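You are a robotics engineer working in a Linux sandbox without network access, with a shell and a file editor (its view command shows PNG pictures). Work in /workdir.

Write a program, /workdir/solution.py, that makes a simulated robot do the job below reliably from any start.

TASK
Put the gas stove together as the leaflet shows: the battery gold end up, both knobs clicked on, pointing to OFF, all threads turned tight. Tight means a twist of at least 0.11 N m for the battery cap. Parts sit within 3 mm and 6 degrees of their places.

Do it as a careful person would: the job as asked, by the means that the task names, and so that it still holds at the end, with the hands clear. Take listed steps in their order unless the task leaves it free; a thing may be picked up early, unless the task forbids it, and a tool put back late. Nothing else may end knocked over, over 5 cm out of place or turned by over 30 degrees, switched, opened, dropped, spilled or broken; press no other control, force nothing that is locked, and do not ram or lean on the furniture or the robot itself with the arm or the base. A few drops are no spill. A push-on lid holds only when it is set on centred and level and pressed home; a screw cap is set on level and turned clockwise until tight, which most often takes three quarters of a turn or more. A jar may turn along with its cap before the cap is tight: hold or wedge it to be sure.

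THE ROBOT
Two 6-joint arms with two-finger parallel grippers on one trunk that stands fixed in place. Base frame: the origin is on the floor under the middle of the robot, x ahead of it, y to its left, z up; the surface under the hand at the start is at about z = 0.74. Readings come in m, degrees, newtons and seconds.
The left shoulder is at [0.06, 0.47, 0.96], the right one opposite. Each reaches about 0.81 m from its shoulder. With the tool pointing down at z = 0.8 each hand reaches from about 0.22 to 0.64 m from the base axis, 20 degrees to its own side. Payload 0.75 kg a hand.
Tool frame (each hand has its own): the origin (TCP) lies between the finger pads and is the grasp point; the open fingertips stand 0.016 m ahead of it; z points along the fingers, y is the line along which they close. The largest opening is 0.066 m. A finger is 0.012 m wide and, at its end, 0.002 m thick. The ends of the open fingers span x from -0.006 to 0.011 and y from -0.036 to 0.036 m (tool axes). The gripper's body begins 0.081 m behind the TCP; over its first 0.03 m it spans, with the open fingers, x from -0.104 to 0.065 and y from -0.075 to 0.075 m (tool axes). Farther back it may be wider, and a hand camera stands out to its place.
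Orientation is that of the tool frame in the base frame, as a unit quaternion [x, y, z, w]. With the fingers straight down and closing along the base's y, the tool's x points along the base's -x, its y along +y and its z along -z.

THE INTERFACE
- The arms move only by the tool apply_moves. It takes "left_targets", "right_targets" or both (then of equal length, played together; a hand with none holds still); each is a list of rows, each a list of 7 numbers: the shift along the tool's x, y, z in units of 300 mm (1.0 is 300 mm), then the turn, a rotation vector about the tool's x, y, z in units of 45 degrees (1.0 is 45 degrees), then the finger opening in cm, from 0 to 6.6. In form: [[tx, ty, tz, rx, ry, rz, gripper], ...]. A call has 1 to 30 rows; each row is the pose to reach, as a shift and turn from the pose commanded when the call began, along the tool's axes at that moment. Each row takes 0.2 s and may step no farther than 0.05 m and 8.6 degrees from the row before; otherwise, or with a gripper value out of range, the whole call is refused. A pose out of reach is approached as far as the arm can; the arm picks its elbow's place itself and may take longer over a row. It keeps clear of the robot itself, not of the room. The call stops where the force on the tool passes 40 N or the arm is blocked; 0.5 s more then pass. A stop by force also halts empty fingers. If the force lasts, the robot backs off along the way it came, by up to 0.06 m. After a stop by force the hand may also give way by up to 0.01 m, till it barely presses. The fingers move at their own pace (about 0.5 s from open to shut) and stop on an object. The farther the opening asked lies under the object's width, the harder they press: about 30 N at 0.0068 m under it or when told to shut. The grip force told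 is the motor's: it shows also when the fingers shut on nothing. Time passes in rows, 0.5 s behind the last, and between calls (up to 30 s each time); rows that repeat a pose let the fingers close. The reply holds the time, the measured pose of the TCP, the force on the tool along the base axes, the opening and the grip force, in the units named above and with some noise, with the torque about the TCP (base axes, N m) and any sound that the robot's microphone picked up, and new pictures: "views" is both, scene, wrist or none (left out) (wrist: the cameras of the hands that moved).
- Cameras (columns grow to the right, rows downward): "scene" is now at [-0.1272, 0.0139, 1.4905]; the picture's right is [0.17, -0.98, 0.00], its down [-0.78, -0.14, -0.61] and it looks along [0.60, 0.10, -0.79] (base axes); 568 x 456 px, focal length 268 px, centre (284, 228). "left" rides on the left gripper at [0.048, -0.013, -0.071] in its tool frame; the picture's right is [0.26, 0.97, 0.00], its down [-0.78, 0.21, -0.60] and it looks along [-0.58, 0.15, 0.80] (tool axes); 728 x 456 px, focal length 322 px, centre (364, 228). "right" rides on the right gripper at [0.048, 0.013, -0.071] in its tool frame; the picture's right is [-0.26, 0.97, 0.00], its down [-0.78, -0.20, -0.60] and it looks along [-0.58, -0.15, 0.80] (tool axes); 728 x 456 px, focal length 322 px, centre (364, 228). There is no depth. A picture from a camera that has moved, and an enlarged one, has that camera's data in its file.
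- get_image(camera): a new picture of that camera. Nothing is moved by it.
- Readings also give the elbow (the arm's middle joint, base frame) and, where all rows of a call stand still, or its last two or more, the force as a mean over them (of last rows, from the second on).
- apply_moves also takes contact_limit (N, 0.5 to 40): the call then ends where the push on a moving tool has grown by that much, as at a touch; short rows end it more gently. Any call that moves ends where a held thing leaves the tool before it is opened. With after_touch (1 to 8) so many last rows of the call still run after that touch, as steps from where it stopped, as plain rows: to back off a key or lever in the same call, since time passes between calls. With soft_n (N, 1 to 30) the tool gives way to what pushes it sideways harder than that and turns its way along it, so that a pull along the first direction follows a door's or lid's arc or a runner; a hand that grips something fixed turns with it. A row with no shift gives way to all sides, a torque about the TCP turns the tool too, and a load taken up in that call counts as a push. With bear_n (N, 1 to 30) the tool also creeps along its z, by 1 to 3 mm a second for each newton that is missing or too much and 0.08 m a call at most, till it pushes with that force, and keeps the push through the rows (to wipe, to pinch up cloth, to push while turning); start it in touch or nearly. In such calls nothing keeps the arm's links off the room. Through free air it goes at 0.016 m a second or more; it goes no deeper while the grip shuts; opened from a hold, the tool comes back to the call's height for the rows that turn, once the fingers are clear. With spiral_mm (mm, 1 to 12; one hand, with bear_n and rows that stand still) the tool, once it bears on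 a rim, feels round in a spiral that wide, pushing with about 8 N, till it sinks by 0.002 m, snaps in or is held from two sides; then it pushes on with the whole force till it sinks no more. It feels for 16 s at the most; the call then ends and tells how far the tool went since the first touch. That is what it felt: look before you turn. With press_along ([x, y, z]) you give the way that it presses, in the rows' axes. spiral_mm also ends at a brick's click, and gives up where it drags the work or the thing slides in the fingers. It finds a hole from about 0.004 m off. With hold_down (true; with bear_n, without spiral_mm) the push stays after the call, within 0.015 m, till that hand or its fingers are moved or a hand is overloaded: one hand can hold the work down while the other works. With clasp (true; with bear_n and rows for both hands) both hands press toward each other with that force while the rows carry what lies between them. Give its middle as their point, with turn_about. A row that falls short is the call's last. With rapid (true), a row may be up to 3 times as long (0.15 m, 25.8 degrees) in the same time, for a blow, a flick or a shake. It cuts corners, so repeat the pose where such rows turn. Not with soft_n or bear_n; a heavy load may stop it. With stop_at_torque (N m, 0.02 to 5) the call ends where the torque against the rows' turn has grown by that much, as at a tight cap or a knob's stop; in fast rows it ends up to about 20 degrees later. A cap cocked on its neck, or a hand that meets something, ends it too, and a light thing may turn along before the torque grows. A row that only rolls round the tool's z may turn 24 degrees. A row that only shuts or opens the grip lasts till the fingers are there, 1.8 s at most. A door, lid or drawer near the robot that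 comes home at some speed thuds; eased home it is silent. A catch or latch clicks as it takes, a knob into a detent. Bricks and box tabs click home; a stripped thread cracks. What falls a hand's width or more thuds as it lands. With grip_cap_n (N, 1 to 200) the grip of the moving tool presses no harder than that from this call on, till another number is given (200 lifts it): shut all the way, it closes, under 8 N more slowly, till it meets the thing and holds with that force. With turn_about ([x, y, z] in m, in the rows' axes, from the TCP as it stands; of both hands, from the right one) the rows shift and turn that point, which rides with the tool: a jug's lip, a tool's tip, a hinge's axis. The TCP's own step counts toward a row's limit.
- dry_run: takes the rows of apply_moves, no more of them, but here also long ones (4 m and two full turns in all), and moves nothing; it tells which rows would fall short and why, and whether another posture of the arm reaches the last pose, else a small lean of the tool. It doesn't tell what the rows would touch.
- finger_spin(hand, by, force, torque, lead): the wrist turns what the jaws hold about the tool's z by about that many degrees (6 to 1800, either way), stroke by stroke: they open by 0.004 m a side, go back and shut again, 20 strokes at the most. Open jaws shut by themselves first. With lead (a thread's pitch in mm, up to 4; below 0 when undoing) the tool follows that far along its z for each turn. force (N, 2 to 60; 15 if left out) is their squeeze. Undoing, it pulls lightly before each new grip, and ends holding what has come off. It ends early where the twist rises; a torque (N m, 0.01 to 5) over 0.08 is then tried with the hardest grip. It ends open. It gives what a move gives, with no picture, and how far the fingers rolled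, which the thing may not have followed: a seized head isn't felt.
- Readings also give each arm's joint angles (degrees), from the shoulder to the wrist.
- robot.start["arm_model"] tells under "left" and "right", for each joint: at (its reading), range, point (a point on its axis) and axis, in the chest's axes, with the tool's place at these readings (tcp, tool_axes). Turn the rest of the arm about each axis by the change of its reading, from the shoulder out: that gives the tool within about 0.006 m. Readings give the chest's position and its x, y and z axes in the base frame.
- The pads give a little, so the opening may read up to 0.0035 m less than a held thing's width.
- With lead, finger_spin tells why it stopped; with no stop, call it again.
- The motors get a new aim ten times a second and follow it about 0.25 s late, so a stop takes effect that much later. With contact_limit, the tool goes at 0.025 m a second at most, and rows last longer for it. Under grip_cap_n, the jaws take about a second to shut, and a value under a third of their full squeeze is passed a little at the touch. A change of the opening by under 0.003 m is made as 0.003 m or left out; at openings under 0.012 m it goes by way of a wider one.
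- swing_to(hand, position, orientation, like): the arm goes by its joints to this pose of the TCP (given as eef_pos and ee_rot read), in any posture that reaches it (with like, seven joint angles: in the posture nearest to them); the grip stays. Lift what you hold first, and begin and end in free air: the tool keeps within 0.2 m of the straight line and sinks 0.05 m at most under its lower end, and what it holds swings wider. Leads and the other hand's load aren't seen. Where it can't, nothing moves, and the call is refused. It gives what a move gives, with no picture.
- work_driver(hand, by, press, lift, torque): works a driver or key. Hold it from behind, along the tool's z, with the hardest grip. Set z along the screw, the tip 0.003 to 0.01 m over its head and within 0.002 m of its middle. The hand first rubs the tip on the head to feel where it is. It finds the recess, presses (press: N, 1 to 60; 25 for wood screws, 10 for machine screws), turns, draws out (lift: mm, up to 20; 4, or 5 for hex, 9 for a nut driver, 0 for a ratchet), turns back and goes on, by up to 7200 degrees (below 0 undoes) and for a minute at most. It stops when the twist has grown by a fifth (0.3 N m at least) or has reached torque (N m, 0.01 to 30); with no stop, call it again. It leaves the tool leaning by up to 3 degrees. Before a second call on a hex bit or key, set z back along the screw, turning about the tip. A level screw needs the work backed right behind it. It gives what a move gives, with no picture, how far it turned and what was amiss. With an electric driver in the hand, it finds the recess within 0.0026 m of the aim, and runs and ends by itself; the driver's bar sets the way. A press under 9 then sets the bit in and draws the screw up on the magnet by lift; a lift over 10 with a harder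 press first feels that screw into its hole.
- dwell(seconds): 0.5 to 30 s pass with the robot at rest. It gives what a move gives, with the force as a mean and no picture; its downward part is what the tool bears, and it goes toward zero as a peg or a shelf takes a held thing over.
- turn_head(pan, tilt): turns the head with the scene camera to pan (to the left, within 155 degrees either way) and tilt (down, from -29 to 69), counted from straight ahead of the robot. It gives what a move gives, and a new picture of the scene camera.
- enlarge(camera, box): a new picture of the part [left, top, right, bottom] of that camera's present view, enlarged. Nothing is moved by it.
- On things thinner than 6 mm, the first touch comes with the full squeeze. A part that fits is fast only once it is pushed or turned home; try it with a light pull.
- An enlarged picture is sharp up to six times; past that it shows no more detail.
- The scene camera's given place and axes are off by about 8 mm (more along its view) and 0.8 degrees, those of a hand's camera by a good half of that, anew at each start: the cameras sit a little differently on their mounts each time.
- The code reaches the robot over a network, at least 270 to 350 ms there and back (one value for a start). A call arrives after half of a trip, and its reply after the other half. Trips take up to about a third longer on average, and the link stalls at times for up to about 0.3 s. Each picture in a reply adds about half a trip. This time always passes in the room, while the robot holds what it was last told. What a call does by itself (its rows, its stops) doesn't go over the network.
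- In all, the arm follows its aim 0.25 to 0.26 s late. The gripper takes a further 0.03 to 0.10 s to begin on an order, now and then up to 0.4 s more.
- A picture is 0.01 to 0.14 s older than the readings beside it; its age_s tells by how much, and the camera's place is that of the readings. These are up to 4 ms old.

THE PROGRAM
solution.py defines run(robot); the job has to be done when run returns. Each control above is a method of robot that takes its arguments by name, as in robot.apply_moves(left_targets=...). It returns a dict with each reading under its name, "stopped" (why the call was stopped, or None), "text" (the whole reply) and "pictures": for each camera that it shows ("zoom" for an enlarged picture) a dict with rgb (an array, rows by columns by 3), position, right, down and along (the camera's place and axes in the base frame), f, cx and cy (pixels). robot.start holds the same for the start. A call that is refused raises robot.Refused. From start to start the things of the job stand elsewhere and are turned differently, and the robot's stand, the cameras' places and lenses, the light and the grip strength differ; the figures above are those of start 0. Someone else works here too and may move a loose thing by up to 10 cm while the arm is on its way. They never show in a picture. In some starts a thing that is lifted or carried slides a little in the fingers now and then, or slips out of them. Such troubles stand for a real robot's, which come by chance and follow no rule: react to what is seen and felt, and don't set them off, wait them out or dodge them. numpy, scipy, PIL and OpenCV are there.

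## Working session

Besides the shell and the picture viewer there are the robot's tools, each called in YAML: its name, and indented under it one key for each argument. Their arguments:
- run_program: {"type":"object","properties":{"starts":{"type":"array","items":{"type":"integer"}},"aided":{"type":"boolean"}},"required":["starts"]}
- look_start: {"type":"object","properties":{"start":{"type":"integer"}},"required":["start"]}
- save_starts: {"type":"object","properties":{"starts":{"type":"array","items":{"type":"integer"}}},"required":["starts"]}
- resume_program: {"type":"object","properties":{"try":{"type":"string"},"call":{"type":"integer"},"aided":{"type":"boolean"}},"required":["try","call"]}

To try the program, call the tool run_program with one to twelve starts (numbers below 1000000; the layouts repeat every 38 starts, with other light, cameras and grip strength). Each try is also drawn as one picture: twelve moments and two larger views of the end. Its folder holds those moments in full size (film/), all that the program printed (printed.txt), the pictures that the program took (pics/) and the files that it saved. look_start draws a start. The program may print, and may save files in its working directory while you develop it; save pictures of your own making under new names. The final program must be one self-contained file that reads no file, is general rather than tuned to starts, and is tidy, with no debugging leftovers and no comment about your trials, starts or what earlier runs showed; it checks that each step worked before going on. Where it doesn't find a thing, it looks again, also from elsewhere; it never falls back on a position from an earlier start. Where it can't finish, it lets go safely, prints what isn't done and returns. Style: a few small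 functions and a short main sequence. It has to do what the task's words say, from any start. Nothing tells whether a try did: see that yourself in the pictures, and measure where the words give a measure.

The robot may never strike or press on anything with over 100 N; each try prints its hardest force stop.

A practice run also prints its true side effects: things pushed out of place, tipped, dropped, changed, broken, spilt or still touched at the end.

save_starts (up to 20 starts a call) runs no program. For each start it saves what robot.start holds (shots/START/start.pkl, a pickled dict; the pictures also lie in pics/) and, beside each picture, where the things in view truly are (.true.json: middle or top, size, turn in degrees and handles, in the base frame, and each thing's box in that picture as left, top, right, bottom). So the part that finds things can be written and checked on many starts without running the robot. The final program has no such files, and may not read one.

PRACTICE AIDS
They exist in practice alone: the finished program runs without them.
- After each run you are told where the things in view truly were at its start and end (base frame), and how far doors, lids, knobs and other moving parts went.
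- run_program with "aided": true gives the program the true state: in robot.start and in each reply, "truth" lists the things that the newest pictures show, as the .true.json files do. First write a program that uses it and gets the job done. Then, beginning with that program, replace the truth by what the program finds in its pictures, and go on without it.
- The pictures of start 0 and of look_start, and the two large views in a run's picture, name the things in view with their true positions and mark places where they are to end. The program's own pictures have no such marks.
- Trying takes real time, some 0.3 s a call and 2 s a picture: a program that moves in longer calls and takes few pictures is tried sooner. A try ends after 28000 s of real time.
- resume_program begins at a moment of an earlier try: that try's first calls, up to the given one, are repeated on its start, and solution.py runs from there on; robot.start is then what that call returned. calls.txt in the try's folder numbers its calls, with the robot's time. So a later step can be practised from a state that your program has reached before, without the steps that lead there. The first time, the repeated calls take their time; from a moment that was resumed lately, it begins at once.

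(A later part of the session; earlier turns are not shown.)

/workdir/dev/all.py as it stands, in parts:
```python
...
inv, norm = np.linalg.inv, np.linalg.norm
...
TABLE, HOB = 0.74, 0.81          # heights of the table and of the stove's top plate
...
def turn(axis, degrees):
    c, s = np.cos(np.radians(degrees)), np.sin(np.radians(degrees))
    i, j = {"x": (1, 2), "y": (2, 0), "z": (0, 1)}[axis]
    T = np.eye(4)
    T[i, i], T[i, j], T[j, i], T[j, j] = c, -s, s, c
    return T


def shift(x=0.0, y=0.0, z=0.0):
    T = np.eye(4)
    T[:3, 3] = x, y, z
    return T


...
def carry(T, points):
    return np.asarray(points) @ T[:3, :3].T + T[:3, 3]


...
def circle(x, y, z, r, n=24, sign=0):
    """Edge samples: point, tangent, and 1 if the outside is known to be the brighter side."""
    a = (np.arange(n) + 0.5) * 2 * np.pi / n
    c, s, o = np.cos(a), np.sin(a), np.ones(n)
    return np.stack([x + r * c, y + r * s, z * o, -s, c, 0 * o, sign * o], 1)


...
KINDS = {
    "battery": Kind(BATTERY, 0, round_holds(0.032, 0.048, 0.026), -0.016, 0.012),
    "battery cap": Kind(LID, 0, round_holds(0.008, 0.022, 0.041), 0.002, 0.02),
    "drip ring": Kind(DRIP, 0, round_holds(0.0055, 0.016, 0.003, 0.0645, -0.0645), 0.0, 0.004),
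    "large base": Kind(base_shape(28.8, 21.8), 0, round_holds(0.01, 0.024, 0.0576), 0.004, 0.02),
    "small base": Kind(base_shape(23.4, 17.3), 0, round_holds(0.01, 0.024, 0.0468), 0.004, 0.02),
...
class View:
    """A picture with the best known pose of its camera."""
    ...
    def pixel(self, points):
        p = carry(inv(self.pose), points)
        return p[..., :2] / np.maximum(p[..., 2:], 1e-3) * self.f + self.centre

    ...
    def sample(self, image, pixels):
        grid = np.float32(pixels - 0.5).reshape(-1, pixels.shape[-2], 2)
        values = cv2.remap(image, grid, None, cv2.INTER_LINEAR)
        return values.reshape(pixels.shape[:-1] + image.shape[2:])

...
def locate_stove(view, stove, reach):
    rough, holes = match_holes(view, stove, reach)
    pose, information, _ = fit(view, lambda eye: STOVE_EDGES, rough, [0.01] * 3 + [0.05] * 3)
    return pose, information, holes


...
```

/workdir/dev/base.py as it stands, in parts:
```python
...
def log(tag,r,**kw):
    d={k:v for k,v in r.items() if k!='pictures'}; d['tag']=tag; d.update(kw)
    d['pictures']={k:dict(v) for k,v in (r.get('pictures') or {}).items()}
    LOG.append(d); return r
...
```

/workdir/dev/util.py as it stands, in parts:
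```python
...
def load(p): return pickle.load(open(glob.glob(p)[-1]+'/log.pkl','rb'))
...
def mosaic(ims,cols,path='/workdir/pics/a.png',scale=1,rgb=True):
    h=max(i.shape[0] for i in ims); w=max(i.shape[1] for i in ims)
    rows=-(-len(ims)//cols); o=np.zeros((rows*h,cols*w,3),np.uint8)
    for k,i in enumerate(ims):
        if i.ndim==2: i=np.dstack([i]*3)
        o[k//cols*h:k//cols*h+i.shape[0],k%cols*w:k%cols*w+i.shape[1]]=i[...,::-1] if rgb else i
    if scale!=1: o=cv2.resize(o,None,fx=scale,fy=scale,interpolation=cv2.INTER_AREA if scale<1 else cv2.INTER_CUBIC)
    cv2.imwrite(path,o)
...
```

run_program:
  starts: [38,39,40,41,42,43,44,46,47,48,49,50]
  aided: true

```text
start 38: the program ran to its end; ended at 12 s after 11 calls; force stops 0; side effects: none; picture: runs/010_start38/film.png
truly, at the start (base frame, m): drip ring middle [0.429, -0.276, 0.748], turned 104.0 degrees; large burner base middle [0.228, -0.258, 0.752], turned 91.0 degrees; large flame ring middle [0.506, -0.423, 0.749], turned -97.0 degrees; large burner cap middle [0.299, -0.307, 0.748], turned 85.0 degrees; pan support middle [0.663, -0.337, 0.772], turned -168.0 degrees; drip ring middle [0.492, 0.488, 0.748], turned -159.0 degrees; small burner base middle [0.252, 0.455, 0.752], turned 163.0 degrees; small flame ring middle [0.306, 0.579, 0.749], turned -170.0 degrees; small burner cap middle [0.352, 0.404, 0.748], turned -57.0 degrees; pan support middle [0.735, 0.396, 0.772], turned -114.0 degrees; igniter battery middle [0.264, 0.379, 0.765], turned 71.0 degrees; stove knob middle [0.291, 0.193, 0.754], turned -68.0 degrees; stove knob middle [0.256, 0.079, 0.754], turned 26.0 degrees; battery cap middle [0.253, -0.047, 0.752], turned 34.0 degrees; gas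 stove middle [0.465, 0.089, 0.785], turned -90.0 degrees
truly, at the end (base frame, m): drip ring middle [0.429, -0.276, 0.748], turned 104.0 degrees; large burner base middle [0.228, -0.258, 0.752], turned 91.0 degrees; large flame ring middle [0.506, -0.423, 0.749], turned -97.0 degrees; large burner cap middle [0.299, -0.307, 0.748], turned 85.0 degrees; pan support middle [0.663, -0.337, 0.772], turned -168.0 degrees; drip ring middle [0.492, 0.488, 0.748], turned -159.0 degrees; small burner base middle [0.252, 0.455, 0.752], turned 163.0 degrees; small flame ring middle [0.306, 0.579, 0.749], turned -170.0 degrees; small burner cap middle [0.352, 0.404, 0.748], turned -57.0 degrees; pan support middle [0.735, 0.396, 0.772], turned -114.0 degrees; igniter battery middle [0.264, 0.379, 0.765], turned 71.0 degrees; stove knob middle [0.291, 0.193, 0.754], turned -68.0 degrees; stove knob middle [0.256, 0.079, 0.754], turned 26.0 degrees; battery cap middle [0.253, -0.047, 0.752], turned 34.0 degrees

start 39: the program ran to its end; ended at 10 s after 8 calls; force stops 0; side effects: none; picture: runs/010_start39/film.png
truly, at the start (base frame, m): drip ring middle [0.478, -0.318, 0.748], turned 98.0 degrees; large burner base middle [0.298, -0.345, 0.752], turned -126.0 degrees; large flame ring middle [0.423, -0.455, 0.749], turned 156.0 degrees; large burner cap middle [0.295, -0.165, 0.748], turned 110.0 degrees; pan support middle [0.745, -0.413, 0.772], turned -146.0 degrees; drip ring middle [0.554, 0.446, 0.748], turned -72.0 degrees; small burner base middle [0.344, 0.351, 0.752], turned -130.0 degrees; small flame ring middle [0.335, 0.527, 0.749], turned 179.0 degrees; small burner cap middle [0.433, 0.443, 0.748], turned -172.0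 degrees; pan support middle [0.74, 0.43, 0.772], turned 2.0 degrees; igniter battery middle [0.305, 0.154, 0.765], turned 167.0 degrees; stove knob middle [0.319, 0.035, 0.754], turned 15.0 degrees; stove knob middle [0.419, 0.345, 0.754], turned -6.0 degrees; battery cap middle [0.277, -0.049, 0.752], turned -37.0 degrees; gas stove middle [0.515, 0.039, 0.785], turned -90.0 degrees
truly, at the end (base frame, m): drip ring middle [0.478, -0.318, 0.748], turned 98.0 degrees; large burner base middle [0.298, -0.345, 0.752], turned -126.0 degrees; large flame ring middle [0.423, -0.455, 0.749], turned 156.0 degrees; large burner cap middle [0.295, -0.165, 0.748], turned 110.0 degrees; pan support middle [0.745, -0.413, 0.772], turned -146.0 degrees; drip ring middle [0.554, 0.446, 0.748], turned -72.0 degrees; small burner base middle [0.344, 0.351, 0.752], turned -130.0 degrees; small flame ring middle [0.335, 0.527, 0.749], turned 179.0 degrees; small burner cap middle [0.433, 0.443, 0.748], turned -172.0 degrees; pan support middle [0.74, 0.43, 0.772], turned 2.0 degrees; igniter battery middle [0.305, 0.154, 0.765], turned 167.0 degrees; stove knob middle [0.319, 0.035, 0.754], turned 15.0 degrees; stove knob middle [0.419, 0.345, 0.754], turned -6.0 degrees; battery cap middle [0.277, -0.049, 0.752], turned -37.0 degrees

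start 40: the program ran to its end; ended at 11 s after 11 calls; force stops 0; side effects: none; picture: runs/010_start40/film.png
truly, at the start (base frame, m): drip ring middle [0.549, -0.447, 0.748], turned -60.0 degrees; large burner base middle [0.334, -0.37, 0.752], turned 178.0 degrees; large flame ring middle [0.314, -0.496, 0.749], turned 128.0 degrees; large burner cap middle [0.306, -0.262, 0.748], turned -156.0 degrees; pan support middle [0.771, -0.415, 0.772], turned 165.0 degrees; drip ring middle [0.449, 0.315, 0.748], turned 170.0 degrees; small burner base middle [0.267, 0.427, 0.752], turned 121.0 degrees; small flame ring middle [0.382, 0.449, 0.749], turned 96.0 degrees; small burner cap middle [0.591, 0.28, 0.748], turned 132.0 degrees; pan support middle [0.651, 0.428, 0.772], turned -87.0 degrees; igniter battery middle [0.304, 0.072, 0.765], turned 53.0 degrees; stove knob middle [0.294, -0.057, 0.754], turned 144.0 degrees; stove knob middle [0.308, 0.017, 0.754], turned -103.0 degrees; battery cap middle [0.336, -0.159, 0.752], turned -140.0 degrees; gas stove middle [0.515, -0.061, 0.785], turned -90.0 degrees
truly, at the end (base frame, m): drip ring middle [0.549, -0.447, 0.748], turned -60.0 degrees; large burner base middle [0.334, -0.37, 0.752], turned 178.0 degrees; large flame ring middle [0.314, -0.496, 0.749], turned 128.0 degrees; large burner cap middle [0.306, -0.262, 0.748], turned -156.0 degrees; pan support middle [0.771, -0.415, 0.772], turned 165.0 degrees; drip ring middle [0.449, 0.315, 0.748], turned 170.0 degrees; small burner base middle [0.267, 0.427, 0.752], turned 121.0 degrees; small flame ring middle [0.382, 0.449, 0.749], turned 96.0 degrees; small burner cap middle [0.591, 0.28, 0.748], turned 132.0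 degrees; pan support middle [0.651, 0.428, 0.772], turned -87.0 degrees; igniter battery middle [0.304, 0.072, 0.765], turned 53.0 degrees; stove knob middle [0.294, -0.057, 0.754], turned 144.0 degrees; stove knob middle [0.308, 0.017, 0.754], turned -103.0 degrees; battery cap middle [0.336, -0.159, 0.752], turned -140.0 degrees

start 41: the program ran to its end; ended at 11 s after 11 calls; force stops 0; side effects: none; picture: runs/010_start41/film.png
truly, at the start (base frame, m): drip ring middle [0.413, -0.294, 0.748], turned -95.0 degrees; large burner base middle [0.264, -0.196, 0.752], turned 84.0 degrees; large flame ring middle [0.276, -0.312, 0.749], turned 77.0 degrees; large burner cap middle [0.284, -0.097, 0.748], turned 121.0 degrees; pan support middle [0.648, -0.332, 0.772], turned 41.0 degrees; drip ring middle [0.432, 0.557, 0.748], turned -34.0 degrees; small burner base middle [0.272, 0.465, 0.752], turned 111.0 degrees; small flame ring middle [0.241, 0.556, 0.749], turned -29.0 degrees; small burner cap middle [0.231, 0.279, 0.748], turned 57.0 degrees; pan support middle [0.667, 0.503, 0.772], turned 76.0 degrees; igniter battery middle [0.287, 0.346, 0.765], turned -10.0 degrees; stove knob middle [0.282, 0.138, 0.754], turned -128.0 degrees; stove knob middle [0.243, 0.217, 0.754], turned 129.0 degrees; battery cap middle [0.281, -0.016, 0.752], turned -121.0 degrees; gas stove middle [0.465, 0.089, 0.785], turned -90.0 degrees
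truly, at the end (base frame, m): drip ring middle [0.413, -0.294, 0.748], turned -95.0 degrees; large burner base middle [0.264, -0.196, 0.752], turned 84.0 degrees; large flame ring middle [0.276, -0.312, 0.749], turned 77.0 degrees; large burner cap middle [0.284, -0.097, 0.748], turned 121.0 degrees; pan support middle [0.648, -0.332, 0.772], turned 41.0 degrees; drip ring middle [0.432, 0.557, 0.748], turned -34.0 degrees; small burner base middle [0.272, 0.465, 0.752], turned 111.0 degrees; small flame ring middle [0.241, 0.556, 0.749], turned -29.0 degrees; small burner cap middle [0.231, 0.279, 0.748], turned 57.0 degrees; pan support middle [0.667, 0.503, 0.772], turned 76.0 degrees; igniter battery middle [0.287, 0.346, 0.765], turned -10.0 degrees; stove knob middle [0.282, 0.138, 0.754], turned -128.0 degrees; stove knob middle [0.243, 0.217, 0.754], turned 129.0 degrees; battery cap middle [0.281, -0.016, 0.752], turned -121.0 degrees

start 42: the program ran to its end; ended at 10 s after 8 calls; force stops 0; side effects: none; picture: runs/010_start42/film.png
truly, at the start (base frame, m): drip ring middle [0.445, -0.328, 0.748], turned -101.0 degrees; large burner base middle [0.428, -0.5, 0.752], turned -99.0 degrees; large flame ring middle [0.287, -0.32, 0.749], turned 120.0 degrees; large burner cap middle [0.328, -0.087, 0.748], turned 60.0 degrees; pan support middle [0.656, -0.378, 0.772], turned 5.0 degrees; drip ring middle [0.473, 0.444, 0.748], turned -123.0 degrees; small burner base middle [0.324, 0.378, 0.752], turned 12.0 degrees; small flame ring middle [0.297, 0.487, 0.749], turned 7.0 degrees; small burner cap middle [0.328, 0.194, 0.748], turned 15.0 degrees; pan support middle [0.71, 0.41, 0.772], turned 96.0 degrees; igniter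 battery middle [0.276, 0.144, 0.765], turned 104.0 degrees; stove knob middle [0.301, 0.001, 0.754], turned 123.0 degrees; stove knob middle [0.328, 0.098, 0.754], turned -100.0 degrees; battery cap middle [0.29, -0.188, 0.752], turned 23.0 degrees; gas stove middle [0.515, 0.039, 0.785], turned -90.0 degrees
truly, at the end (base frame, m): drip ring middle [0.445, -0.328, 0.748], turned -101.0 degrees; large burner base middle [0.428, -0.5, 0.752], turned -99.0 degrees; large flame ring middle [0.287, -0.32, 0.749], turned 120.0 degrees; large burner cap middle [0.328, -0.087, 0.748], turned 60.0 degrees; pan support middle [0.656, -0.378, 0.772], turned 5.0 degrees; drip ring middle [0.473, 0.444, 0.748], turned -123.0 degrees; small burner base middle [0.324, 0.378, 0.752], turned 12.0 degrees; small flame ring middle [0.297, 0.487, 0.749], turned 7.0 degrees; small burner cap middle [0.328, 0.194, 0.748], turned 15.0 degrees; pan support middle [0.71, 0.41, 0.772], turned 96.0 degrees; igniter battery middle [0.276, 0.144, 0.765], turned 104.0 degrees; stove knob middle [0.301, 0.001, 0.754], turned 123.0 degrees; stove knob middle [0.328, 0.098, 0.754], turned -100.0 degrees; battery cap middle [0.29, -0.188, 0.752], turned 23.0 degrees

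start 43: the program ran to its end; ended at 12 s after 11 calls; force stops 0; side effects: none; picture: runs/010_start43/film.png
truly, at the start (base frame, m): drip ring middle [0.414, -0.3, 0.748], turned -80.0 degrees; large burner base middle [0.262, -0.206, 0.752], turned 126.0 degrees; large flame ring middle [0.38, -0.461, 0.749], turned 47.0 degrees; large burner cap middle [0.283, -0.119, 0.748], turned -176.0 degrees; pan support middle [0.63, -0.363, 0.772], turned -159.0 degrees; drip ring middle [0.562, 0.563, 0.748], turned -119.0 degrees; small burner base middle [0.306, 0.399, 0.752], turned -152.0 degrees; small flame ring middle [0.607, 0.428, 0.749], turned 177.0 degrees; small burner cap middle [0.241, 0.224, 0.748], turned -78.0 degrees; pan support middle [0.755, 0.437, 0.772], turned -179.0 degrees; igniter battery middle [0.262, 0.482, 0.765], turned -161.0 degrees; stove knob middle [0.262, 0.073, 0.754], turned -61.0 degrees; stove knob middle [0.286, 0.136, 0.754], turned -119.0 degrees; battery cap middle [0.245, -0.054, 0.752], turned -94.0 degrees; gas stove middle [0.465, 0.089, 0.785], turned -90.0 degrees; stove leaflet middle [0.752, -0.007, 0.873], turned -98.0 degrees
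truly, at the end (base frame, m): drip ring middle [0.414, -0.3, 0.748], turned -80.0 degrees; large burner base middle [0.262, -0.206, 0.752], turned 126.0 degrees; large flame ring middle [0.38, -0.461, 0.749], turned 47.0 degrees; large burner cap middle [0.283, -0.119, 0.748], turned -176.0 degrees; pan support middle [0.63, -0.363, 0.772], turned -159.0 degrees; drip ring middle [0.562, 0.563, 0.748], turned -119.0 degrees; small burner base middle [0.306, 0.399, 0.752], turned -152.0 degrees; small flame ring middle [0.607, 0.428, 0.749], turned 177.0 degrees; small burner cap middle [0.241, 0.224, 0.748], turned -78.0 degrees; pan support middle [0.755, 0.437, 0.772], turned -179.0 degrees; igniter battery middle [0.262, 0.482, 0.765], turned -161.0 degrees; stove knob middle [0.262, 0.073, 0.754], turned -61.0 degrees; stove knob middle [0.286, 0.136, 0.754], turned -119.0 degrees; battery cap middle [0.245, -0.054, 0.752], turned -94.0 degrees

start 44: the program ran to its end; ended at 11 s after 8 calls; force stops 0; side effects: none; picture: runs/010_start44/film.png
truly, at the start (base frame, m): drip ring middle [0.485, -0.479, 0.748], turned -79.0 degrees; large burner base middle [0.375, -0.332, 0.752], turned 83.0 degrees; large flame ring middle [0.341, -0.51, 0.749], turned 176.0 degrees; large burner cap middle [0.468, -0.314, 0.748], turned 96.0 degrees; pan support middle [0.723, -0.428, 0.772], turned 4.0 degrees; drip ring middle [0.46, 0.479, 0.748], turned 1.0 degrees; small burner base middle [0.593, 0.31, 0.752], turned -10.0 degrees; small flame ring middle [0.602, 0.502, 0.749], turned 160.0 degrees; small burner cap middle [0.396, 0.344, 0.748], turned 179.0 degrees; pan support middle [0.771, 0.444, 0.772], turned -81.0 degrees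; igniter battery middle [0.389, 0.154, 0.765], turned -57.0 degrees; stove knob middle [0.371, 0.01, 0.754], turned 176.0 degrees; stove knob middle [0.325, -0.083, 0.754], turned 159.0 degrees; battery cap middle [0.378, -0.217, 0.752], turned 94.0 degrees; gas stove middle [0.565, -0.011, 0.785], turned -90.0 degrees
truly, at the end (base frame, m): drip ring middle [0.485, -0.479, 0.748], turned -79.0 degrees; large burner base middle [0.375, -0.332, 0.752], turned 83.0 degrees; large flame ring middle [0.341, -0.51, 0.749], turned 176.0 degrees; large burner cap middle [0.468, -0.314, 0.748], turned 96.0 degrees; pan support middle [0.723, -0.428, 0.772], turned 4.0 degrees; drip ring middle [0.46, 0.479, 0.748], turned 1.0 degrees; small burner base middle [0.593, 0.31, 0.752], turned -10.0 degrees; small flame ring middle [0.602, 0.502, 0.749], turned 160.0 degrees; small burner cap middle [0.396, 0.344, 0.748], turned 179.0 degrees; pan support middle [0.771, 0.444, 0.772], turned -81.0 degrees; igniter battery middle [0.389, 0.154, 0.765], turned -57.0 degrees; stove knob middle [0.371, 0.01, 0.754], turned 176.0 degrees; stove knob middle [0.325, -0.083, 0.754], turned 159.0 degrees; battery cap middle [0.378, -0.217, 0.752], turned 94.0 degrees

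start 46: the program ran to its end; ended at 10 s after 8 calls; force stops 0; side effects: none; picture: runs/010_start46/film.png
truly, at the start (base frame, m): drip ring middle [0.372, -0.476, 0.748], turned -104.0 degrees; large burner base middle [0.27, -0.177, 0.752], turned -103.0 degrees; large flame ring middle [0.305, -0.314, 0.749], turned 173.0 degrees; large burner cap middle [0.266, -0.064, 0.748], turned 91.0 degrees; pan support middle [0.668, -0.391, 0.772], turned -5.0 degrees; drip ring middle [0.496, 0.504, 0.748], turned 155.0 degrees; small burner base middle [0.374, 0.358, 0.752], turned 19.0 degrees; small flame ring middle [0.264, 0.454, 0.749], turned 172.0 degrees; small burner cap middle [0.246, 0.113, 0.748], turned -141.0 degrees; pan support middle [0.765, 0.39, 0.772], turned -131.0 degrees; igniter battery middle [0.258, 0.177, 0.765], turned -94.0 degrees; stove knob middle [0.218, 0.023, 0.754], turned -95.0 degrees; stove knob middle [0.286, 0.034, 0.754], turned 84.0 degrees; battery cap middle [0.497, -0.34, 0.752], turned -151.0 degrees; gas stove middle [0.465, 0.039, 0.785], turned -90.0 degrees
truly, at the end (base frame, m): drip ring middle [0.372, -0.476, 0.748], turned -104.0 degrees; large burner base middle [0.27, -0.177, 0.752], turned -103.0 degrees; large flame ring middle [0.305, -0.314, 0.749], turned 173.0 degrees; large burner cap middle [0.266, -0.064, 0.748], turned 91.0 degrees; pan support middle [0.668, -0.391, 0.772], turned -5.0 degrees; drip ring middle [0.496, 0.504, 0.748], turned 155.0 degrees; small burner base middle [0.374, 0.358, 0.752], turned 19.0 degrees; small flame ring middle [0.264, 0.454, 0.749], turned 172.0 degrees; small burner cap middle [0.246, 0.113, 0.748], turned -141.0 degrees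; pan support middle [0.765, 0.39, 0.772], turned -131.0 degrees; igniter battery middle [0.258, 0.177, 0.765], turned -94.0 degrees; stove knob middle [0.218, 0.023, 0.754], turned -95.0 degrees; stove knob middle [0.286, 0.034, 0.754], turned 84.0 degrees; battery cap middle [0.497, -0.34, 0.752], turned -151.0 degrees

start 47: the program ran to its end; ended at 9 s after 7 calls; force stops 0; side effects: none; picture: runs/010_start47/film.png
truly, at the start (base frame, m): drip ring middle [0.522, -0.378, 0.748], turned -90.0 degrees; large burner base middle [0.542, -0.52, 0.752], turned 96.0 degrees; large flame ring middle [0.369, -0.298, 0.749], turned -144.0 degrees; large burner cap middle [0.38, -0.205, 0.748], turned -85.0 degrees; pan support middle [0.725, -0.444, 0.772], turned 29.0 degrees; drip ring middle [0.526, 0.481, 0.748], turned -112.0 degrees; small burner base middle [0.452, 0.323, 0.752], turned 39.0 degrees; small flame ring middle [0.378, 0.434, 0.749], turned -90.0 degrees; small burner cap middle [0.368, 0.278, 0.748], turned 44.0 degrees; pan support middle [0.731, 0.39, 0.772], turned 167.0 degrees; igniter battery middle [0.389, 0.094, 0.765], turned -40.0 degrees; stove knob middle [0.369, -0.038, 0.754], turned 12.0 degrees; stove knob middle [0.376, 0.029, 0.754], turned 118.0 degrees; battery cap middle [0.364, -0.142, 0.752], turned 83.0 degrees; gas stove middle [0.565, -0.011, 0.785], turned -90.0 degrees
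truly, at the end (base frame, m): drip ring middle [0.522, -0.378, 0.748], turned -90.0 degrees; large burner base middle [0.542, -0.52, 0.752], turned 96.0 degrees; large flame ring middle [0.369, -0.298, 0.749], turned -144.0 degrees; large burner cap middle [0.38, -0.205, 0.748], turned -85.0 degrees; pan support middle [0.725, -0.444, 0.772], turned 29.0 degrees; drip ring middle [0.526, 0.481, 0.748], turned -112.0 degrees; small burner base middle [0.452, 0.323, 0.752], turned 39.0 degrees; small flame ring middle [0.378, 0.434, 0.749], turned -90.0 degrees; small burner cap middle [0.368, 0.278, 0.748], turned 44.0 degrees; pan support middle [0.731, 0.39, 0.772], turned 167.0 degrees; igniter battery middle [0.389, 0.094, 0.765], turned -40.0 degrees; stove knob middle [0.369, -0.038, 0.754], turned 12.0 degrees; stove knob middle [0.376, 0.029, 0.754], turned 118.0 degrees; battery cap middle [0.364, -0.142, 0.752], turned 83.0 degrees

start 48: the program ran to its end; ended at 11 s after 8 calls; force stops 0; side effects: none; picture: runs/010_start48/film.png
truly, at the start (base frame, m): drip ring middle [0.439, -0.386, 0.748], turned -79.0 degrees; large burner base middle [0.273, -0.265, 0.752], turned 69.0 degrees; large flame ring middle [0.447, -0.527, 0.749], turned 18.0 degrees; large burner cap middle [0.291, -0.433, 0.748], turned -57.0 degrees; pan support middle [0.64, -0.421, 0.772], turned -104.0 degrees; drip ring middle [0.351, 0.385, 0.748], turned -2.0 degrees; small burner base middle [0.38, 0.503, 0.752], turned -112.0 degrees; small flame ring middle [0.285, 0.51, 0.749], turned 3.0 degrees; small burner cap middle [0.253, 0.231, 0.748], turned 134.0 degrees; pan support middle [0.618, 0.401, 0.772], turned 98.0 degrees;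 igniter battery middle [0.24, 0.1, 0.765], turned 12.0 degrees; stove knob middle [0.265, -0.023, 0.754], turned 58.0 degrees; stove knob middle [0.24, 0.042, 0.754], turned 13.0 degrees; battery cap middle [0.292, -0.092, 0.752], turned -96.0 degrees; gas stove middle [0.465, -0.011, 0.785], turned -90.0 degrees
truly, at the end (base frame, m): drip ring middle [0.439, -0.386, 0.748], turned -79.0 degrees; large burner base middle [0.273, -0.265, 0.752], turned 69.0 degrees; large flame ring middle [0.447, -0.527, 0.749], turned 18.0 degrees; large burner cap middle [0.291, -0.433, 0.748], turned -57.0 degrees; pan support middle [0.64, -0.421, 0.772], turned -104.0 degrees; drip ring middle [0.351, 0.385, 0.748], turned -2.0 degrees; small burner base middle [0.38, 0.503, 0.752], turned -112.0 degrees; small flame ring middle [0.285, 0.51, 0.749], turned 3.0 degrees; small burner cap middle [0.253, 0.231, 0.748], turned 134.0 degrees; pan support middle [0.618, 0.401, 0.772], turned 98.0 degrees; igniter battery middle [0.24, 0.1, 0.765], turned 12.0 degrees; stove knob middle [0.265, -0.023, 0.754], turned 58.0 degrees; stove knob middle [0.24, 0.042, 0.754], turned 13.0 degrees; battery cap middle [0.292, -0.092, 0.752], turned -96.0 degrees

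start 49: the program ran to its end; ended at 11 s after 11 calls; force stops 0; side effects: none; picture: runs/010_start49/film.png
truly, at the start (base frame, m): drip ring middle [0.427, -0.372, 0.748], turned -71.0 degrees; large burner base middle [0.262, -0.246, 0.752], turned -170.0 degrees; large flame ring middle [0.267, -0.343, 0.749], turned -60.0 degrees; large burner cap middle [0.241, -0.167, 0.748], turned -95.0 degrees; pan support middle [0.669, -0.385, 0.772], turned -135.0 degrees; drip ring middle [0.479, 0.482, 0.748], turned -30.0 degrees; small burner base middle [0.293, 0.4, 0.752], turned -65.0 degrees; small flame ring middle [0.283, 0.532, 0.749], turned -65.0 degrees; small burner cap middle [0.244, 0.149, 0.748], turned 0.0 degrees; pan support middle [0.718, 0.531, 0.772], turned 162.0 degrees; igniter battery middle [0.353, 0.355, 0.765], turned -92.0 degrees; stove knob middle [0.262, -0.014, 0.754], turned -48.0 degrees; stove knob middle [0.266, 0.072, 0.754], turned 89.0 degrees; battery cap middle [0.256, -0.094, 0.752], turned -132.0 degrees; gas stove middle [0.465, 0.039, 0.785], turned -90.0 degrees
truly, at the end (base frame, m): drip ring middle [0.427, -0.372, 0.748], turned -71.0 degrees; large burner base middle [0.262, -0.246, 0.752], turned -170.0 degrees; large flame ring middle [0.267, -0.343, 0.749], turned -60.0 degrees; large burner cap middle [0.241, -0.167, 0.748], turned -95.0 degrees; pan support middle [0.669, -0.385, 0.772], turned -135.0 degrees; drip ring middle [0.479, 0.482, 0.748], turned -30.0 degrees; small burner base middle [0.293, 0.4, 0.752], turned -65.0 degrees; small flame ring middle [0.283, 0.532, 0.749], turned -65.0 degrees; small burner cap middle [0.244, 0.149, 0.748], turned 0.0 degrees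; pan support middle [0.718, 0.531, 0.772], turned 162.0 degrees; igniter battery middle [0.353, 0.355, 0.765], turned -92.0 degrees; stove knob middle [0.262, -0.014, 0.754], turned -48.0 degrees; stove knob middle [0.266, 0.072, 0.754], turned 89.0 degrees; battery cap middle [0.256, -0.094, 0.752], turned -132.0 degrees

start 50: the program ran to its end; ended at 12 s after 11 calls; force stops 0; side effects: none; picture: runs/010_start50/film.png
truly, at the start (base frame, m): drip ring middle [0.456, -0.485, 0.748], turned 10.0 degrees; large burner base middle [0.334, -0.321, 0.752], turned -172.0 degrees; large flame ring middle [0.314, -0.412, 0.749], turned 91.0 degrees; large burner cap middle [0.336, -0.208, 0.748], turned 76.0 degrees; pan support middle [0.659, -0.422, 0.772], turned -102.0 degrees; drip ring middle [0.425, 0.497, 0.748], turned -172.0 degrees; small burner base middle [0.374, 0.306, 0.752], turned -141.0 degrees; small flame ring middle [0.282, 0.417, 0.749], turned -90.0 degrees; small burner cap middle [0.303, 0.177, 0.748], turned -7.0 degrees; pan support middle [0.747, 0.409, 0.772], turned 65.0 degrees; igniter battery middle [0.317, 0.105, 0.765], turned 126.0 degrees; stove knob middle [0.295, -0.038, 0.754], turned 149.0 degrees; stove knob middle [0.335, 0.029, 0.754], turned -104.0 degrees; battery cap middle [0.323, -0.105, 0.752], turned -115.0 degrees; gas stove middle [0.515, -0.011, 0.785], turned -90.0 degrees
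truly, at the end (base frame, m): drip ring middle [0.456, -0.485, 0.748], turned 10.0 degrees; large burner base middle [0.334, -0.321, 0.752], turned -172.0 degrees; large flame ring middle [0.314, -0.412, 0.749], turned 91.0 degrees; large burner cap middle [0.336, -0.208, 0.748], turned 76.0 degrees; pan support middle [0.659, -0.422, 0.772], turned -102.0 degrees; drip ring middle [0.425, 0.497, 0.748], turned -172.0 degrees; small burner base middle [0.374, 0.306, 0.752], turned -141.0 degrees; small flame ring middle [0.282, 0.417, 0.749], turned -90.0 degrees; small burner cap middle [0.303, 0.177, 0.748], turned -7.0 degrees; pan support middle [0.747, 0.409, 0.772], turned 65.0 degrees; igniter battery middle [0.317, 0.105, 0.765], turned 126.0 degrees; stove knob middle [0.295, -0.038, 0.754], turned 149.0 degrees; stove knob middle [0.335, 0.029, 0.754], turned -104.0 degrees; battery cap middle [0.323, -0.105, 0.752], turned -115.0 degrees
```

```bash
cd /workdir; ls runs | tail -13
```

```text
009_start29
010_start38
010_start39
010_start40
010_start41
010_start42
010_start43
010_start44
010_start46
010_start47
010_start48
010_start49
010_start50
```

```bash
cd /workdir && cat > dev/v.py <<'EOF'
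exec(open('/workdir/dev/util.py').read())
ims=[]
for s in (38,41,46,48,43,49):
    im=cv2.imread(f'/workdir/runs/010_start{s}/joined.png'); m=im.any(2); ys,xs=np.where(m)
    ims.append(im[ys.min():ys.max(),xs.min():xs.max()])
mosaic(ims,2,rgb=False,scale=.7)
EOF
python dev/v.py
```

```text
(no output)
```

View /workdir/pics/a.png

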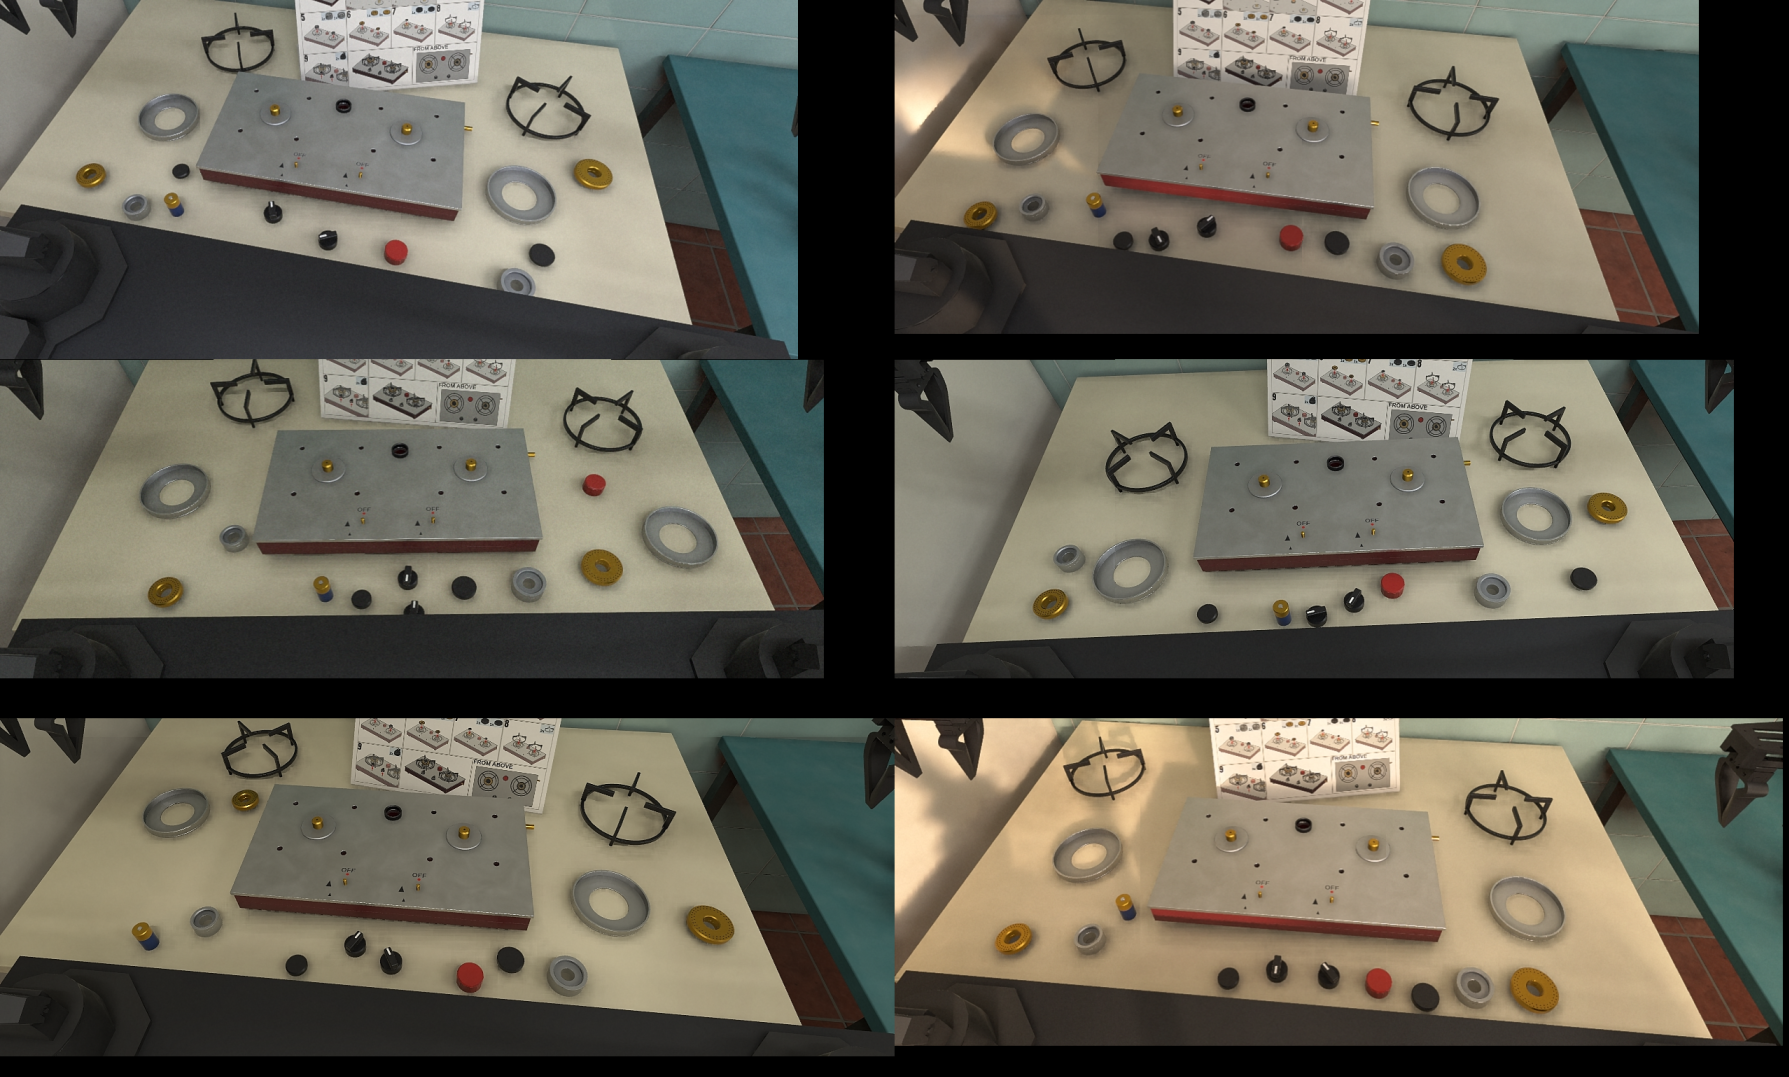

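```bash
cd /workdir && cat > dev/det0.py <<'EOF'
import glob,pickle,time,sys
exec(open('/workdir/dev/util.py').read())
exec(open('/workdir/dev/all.py').read())
NAMES = {"igniter battery": "battery", "stove knob": "knob", "large burner base": "large base", "small burner base": "small base"}
def note(*a): pass
def loadview(d):
    j=pickle.load(open(d+'/joined.pkl','rb')); im=cv2.imread(d+'/joined.png')[...,::-1]
    v=View(dict(rgb=np.ascontiguousarray(im),f=j['f'],cx=j['centre'][0],cy=j['centre'][1]),j['pose'])
    seen,_,holes=locate_stove(v,shift(.5,0,HOB),.4)
    c=[t for t in j['truth'] if t['name']=='gas stove'][0]['centre']; stove=shift(c[0],c[1]+.011,HOB)
    v.pose=stove@inv(seen)@v.pose
    parts={}
    for t in j['truth']:
        n=NAMES.get(t['name'],t['name'])
        if n in KINDS: parts[(n,round(t['centre'][0],2),round(t['centre'][1],2))]=(n,shift(*t['centre'][:2],TABLE)@turn('z',t['yaw']+(45 if n=='pan support' else 90)))
    return v,stove,list(parts.values()),holes
EOF
cat > dev/v.py <<'EOF'
exec(open('/workdir/dev/det0.py').read())
R={'battery':(.008,.049),'battery cap':(.012,.024),'drip ring':(.045,.003),'large base':(.025,.024),'small base':(.02,.024),'large flame ring':(.024,.0175),'small flame ring':(.02,.0175),'large burner cap':(.012,.016),'small burner cap':(.01,.016),'pan support':(.082,.022),'knob':(.013,.015)}
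out={}
for d in sorted(glob.glob('/workdir/runs/010*')):
    v,stove,parts,h=loadview(d)
    for n,T in parts:
        r,z=R[n]; c=np.median(v.sample(v.rgb,v.pixel(carry(T,circle(0,0,z,r)[:,:3]))),0)+4.
        s=np.median(v.sample(v.rgb,v.pixel(carry(T,circle(0,0,0,KINDS[n].shape.radius+.015)[:,:3]))),0)+4.
        l=np.log(c/s); la=np.log(c)
        out.setdefault(n,[]).append([l.mean(),l[0]-l[1],l[1]-l[2],la[0]-la[1],la[1]-la[2]])
    print(d[-2:],h,len(parts),s)
for n,a in out.items(): print('%18s'%n,np.min(a,0),np.median(a,0),np.max(a,0))
EOF
python dev/v.py; grep -v settle runs/009*/notes.txt | grep -E "gripped|plan" | cut -c1-120
```

```text
38 8 14 [168.5 161.5 146.5]
39 8 14 [125.  108.5  83. ]
40 8 14 [188.  172.  141.5]
41 8 14 [128.5 117.  103. ]
42 8 14 [226.  201.5 160. ]
43 8 14 [145.5 135.  109. ]
44 8 14 [175. 160. 132.]
46 8 14 [160.5 151.  129.5]
47 8 14 [154.  139.5 116. ]
48 8 14 [159.5 153.  132.5]
49 8 14 [161.5 139.  107. ]
50 8 14 [211.5 191.  164.5]
         drip ring [-0.36 -0.07 -0.1  -0.03  0.  ] [-0.25 -0.04 -0.08  0.03  0.1 ] [-0.1  -0.02 -0.05  0.11  0.19]
        large base [-0.23 -0.08 -0.14 -0.03 -0.02] [-0.15 -0.05 -0.12  0.02  0.06] [-0.01 -0.03 -0.09  0.09  0.15]
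  large flame ring [-0.89  0.19  0.94  0.23  1.06] [-0.79  0.23  1.05  0.3   1.2 ] [-0.66  0.26  1.1   0.37  1.35]
  large burner cap [-1.36 -0.07 -0.14 -0.02 -0.02] [-1.28 -0.02 -0.12  0.05  0.07] [-1.01  0.01 -0.08  0.12  0.15]
       pan support [-1.44 -0.09 -0.11 -0.07  0.05] [-1.35 -0.04 -0.05  0.03  0.15] [-1.23  0.02  0.    0.2   0.3 ]
        small base [-0.29 -0.06 -0.13 -0.02  0.  ] [-0.2  -0.04 -0.1   0.02  0.09] [-0.02 -0.03 -0.04  0.11  0.18]
  small flame ring [-1.08  0.14  0.82  0.21  1.02] [-0.93  0.24  0.97  0.32  1.18] [-0.64  0.27  1.16  0.43  1.44]
  small burner cap [-1.36 -0.06 -0.14  0.    0.  ] [-1.32 -0.03 -0.11  0.03  0.08] [-1.04  0.   -0.08  0.13  0.2 ]
           battery [-0.81  0.18  1.    0.25  1.1 ] [-0.68  0.22  1.06  0.3   1.24] [-0.47  0.25  1.17  0.36  1.44]
              knob [-1.64 -0.1  -0.17 -0.06 -0.03] [-1.52 -0.02 -0.11  0.06  0.08] [-0.17  0.04  0.02  0.17  0.29]
       battery cap [-0.83  0.94 -0.04  1.04  0.08] [-0.78  1.04 -0.02  1.14  0.16] [-0.65  1.12  0.    1.18  0.26]
[42] plan battery left direct 1.1 (0, 0, 0) 30 [313. 262. 740.] -39 [587.88  96.79 794.  ] -35
[49]   gripped 0.0246 [ 0.29 -0.01 -0.51]
[64] plan battery cap left direct 1.1 (0, 0, 0) 30 [308. -25. 740.] -63 [587.88  96.79 812.  ] -35
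[73]   gripped 0.0393 [-0.71 -1.48  0.  ]
[170] plan drip ring left direct 0.0 (0, 0, -0.0645) 0 [445. 481. 740.] -13 [543.49 231.99 810.  ] -26
[179]   gripped 0.0021 [-0.2  -0.21 -0.2 ]
[189] plan drip ring right direct 0.9 (0, 0, 0.0645) 20 [ 550. -264.  740.] 23 [542.27 -38.   810.  ] 87
[198]   gripped 0.0012 [0.51 0.39 0.19]
[211] plan large base left direct 3.0 (0, 0, 0) 38 [ 301. -204.  740.] -70 [543.49 231.99 814.  ] -26
[221]   gripped 0.0576 [ 0.1  -0.29  0.1 ]
[227] plan small base left direct 2.8 (0, 0, 0) 38 [303. 492. 740.] 65 [542.27 -38.   814.  ] -46
[237]   gripped 0.0456 [ 0.38  0.29 -0.53]
[250] plan large flame ring right relay 3.0 (0, 0, 0.023) 0 [ 333. -325.  740.] 28 [312.34 -21.96 740.  ] 61
[260]   gripped 0.0234 [ 0.7  -0.21 -0.  ]
[265] plan small flame ring left direct 3.3 (0, 0, 0) 38 [371. 635. 740.] 28 [542.27 -38.   831.7 ] -46
[274]   gripped 0.0534 [1.79 1.09 0.29]
[280] plan large burner cap left direct 0.9 (0, 0, 0) 20 [329. -97. 740.] -35 [543.49 231.99 842.7 ] -26
[289]   gripped 0.0423 [ 0.4  -0.39 -0.3 ]
[301] plan small burner cap right direct 2.5 (0, 0, 0) 38 [279. 192. 740.] 87 [542.27 -38.   842.7 ] 42
[313]   gripped 0.0333 [-0.2  0.1 -0.3]
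[324] plan pan support left direct 0.3 (0, -0.042, 0) 10 [665. 475. 740.] -37 [543.49 231.99 802.  ] -45
[335]   gripped 0.0054 [ 0.49 -0.81 -0.  ]
[356] plan pan support right direct 2.7 (0, -0.042, 0) 38 [ 753. -344.  740.] -26 [542.27 -38.   802.  ] 45
[367]   gripped 0.0057 [-0.51 -0.49 -1.  ]
[387] plan knob left direct 0.2 (0, 0, 0) 10 [331. 131. 740.] -55 [417.96 159.26 811.  ] 0
[397]   gripped 0.0108 [-0.49  0.31 -0.31]
[413] plan knob left direct 3.3 (270, 0, 0) 10 [342.  51. 740.] 93 [417.4   35.86 811.  ] 0
[421]   gripped 0.0333 [-0.01 -0.4   0.1 ]
```

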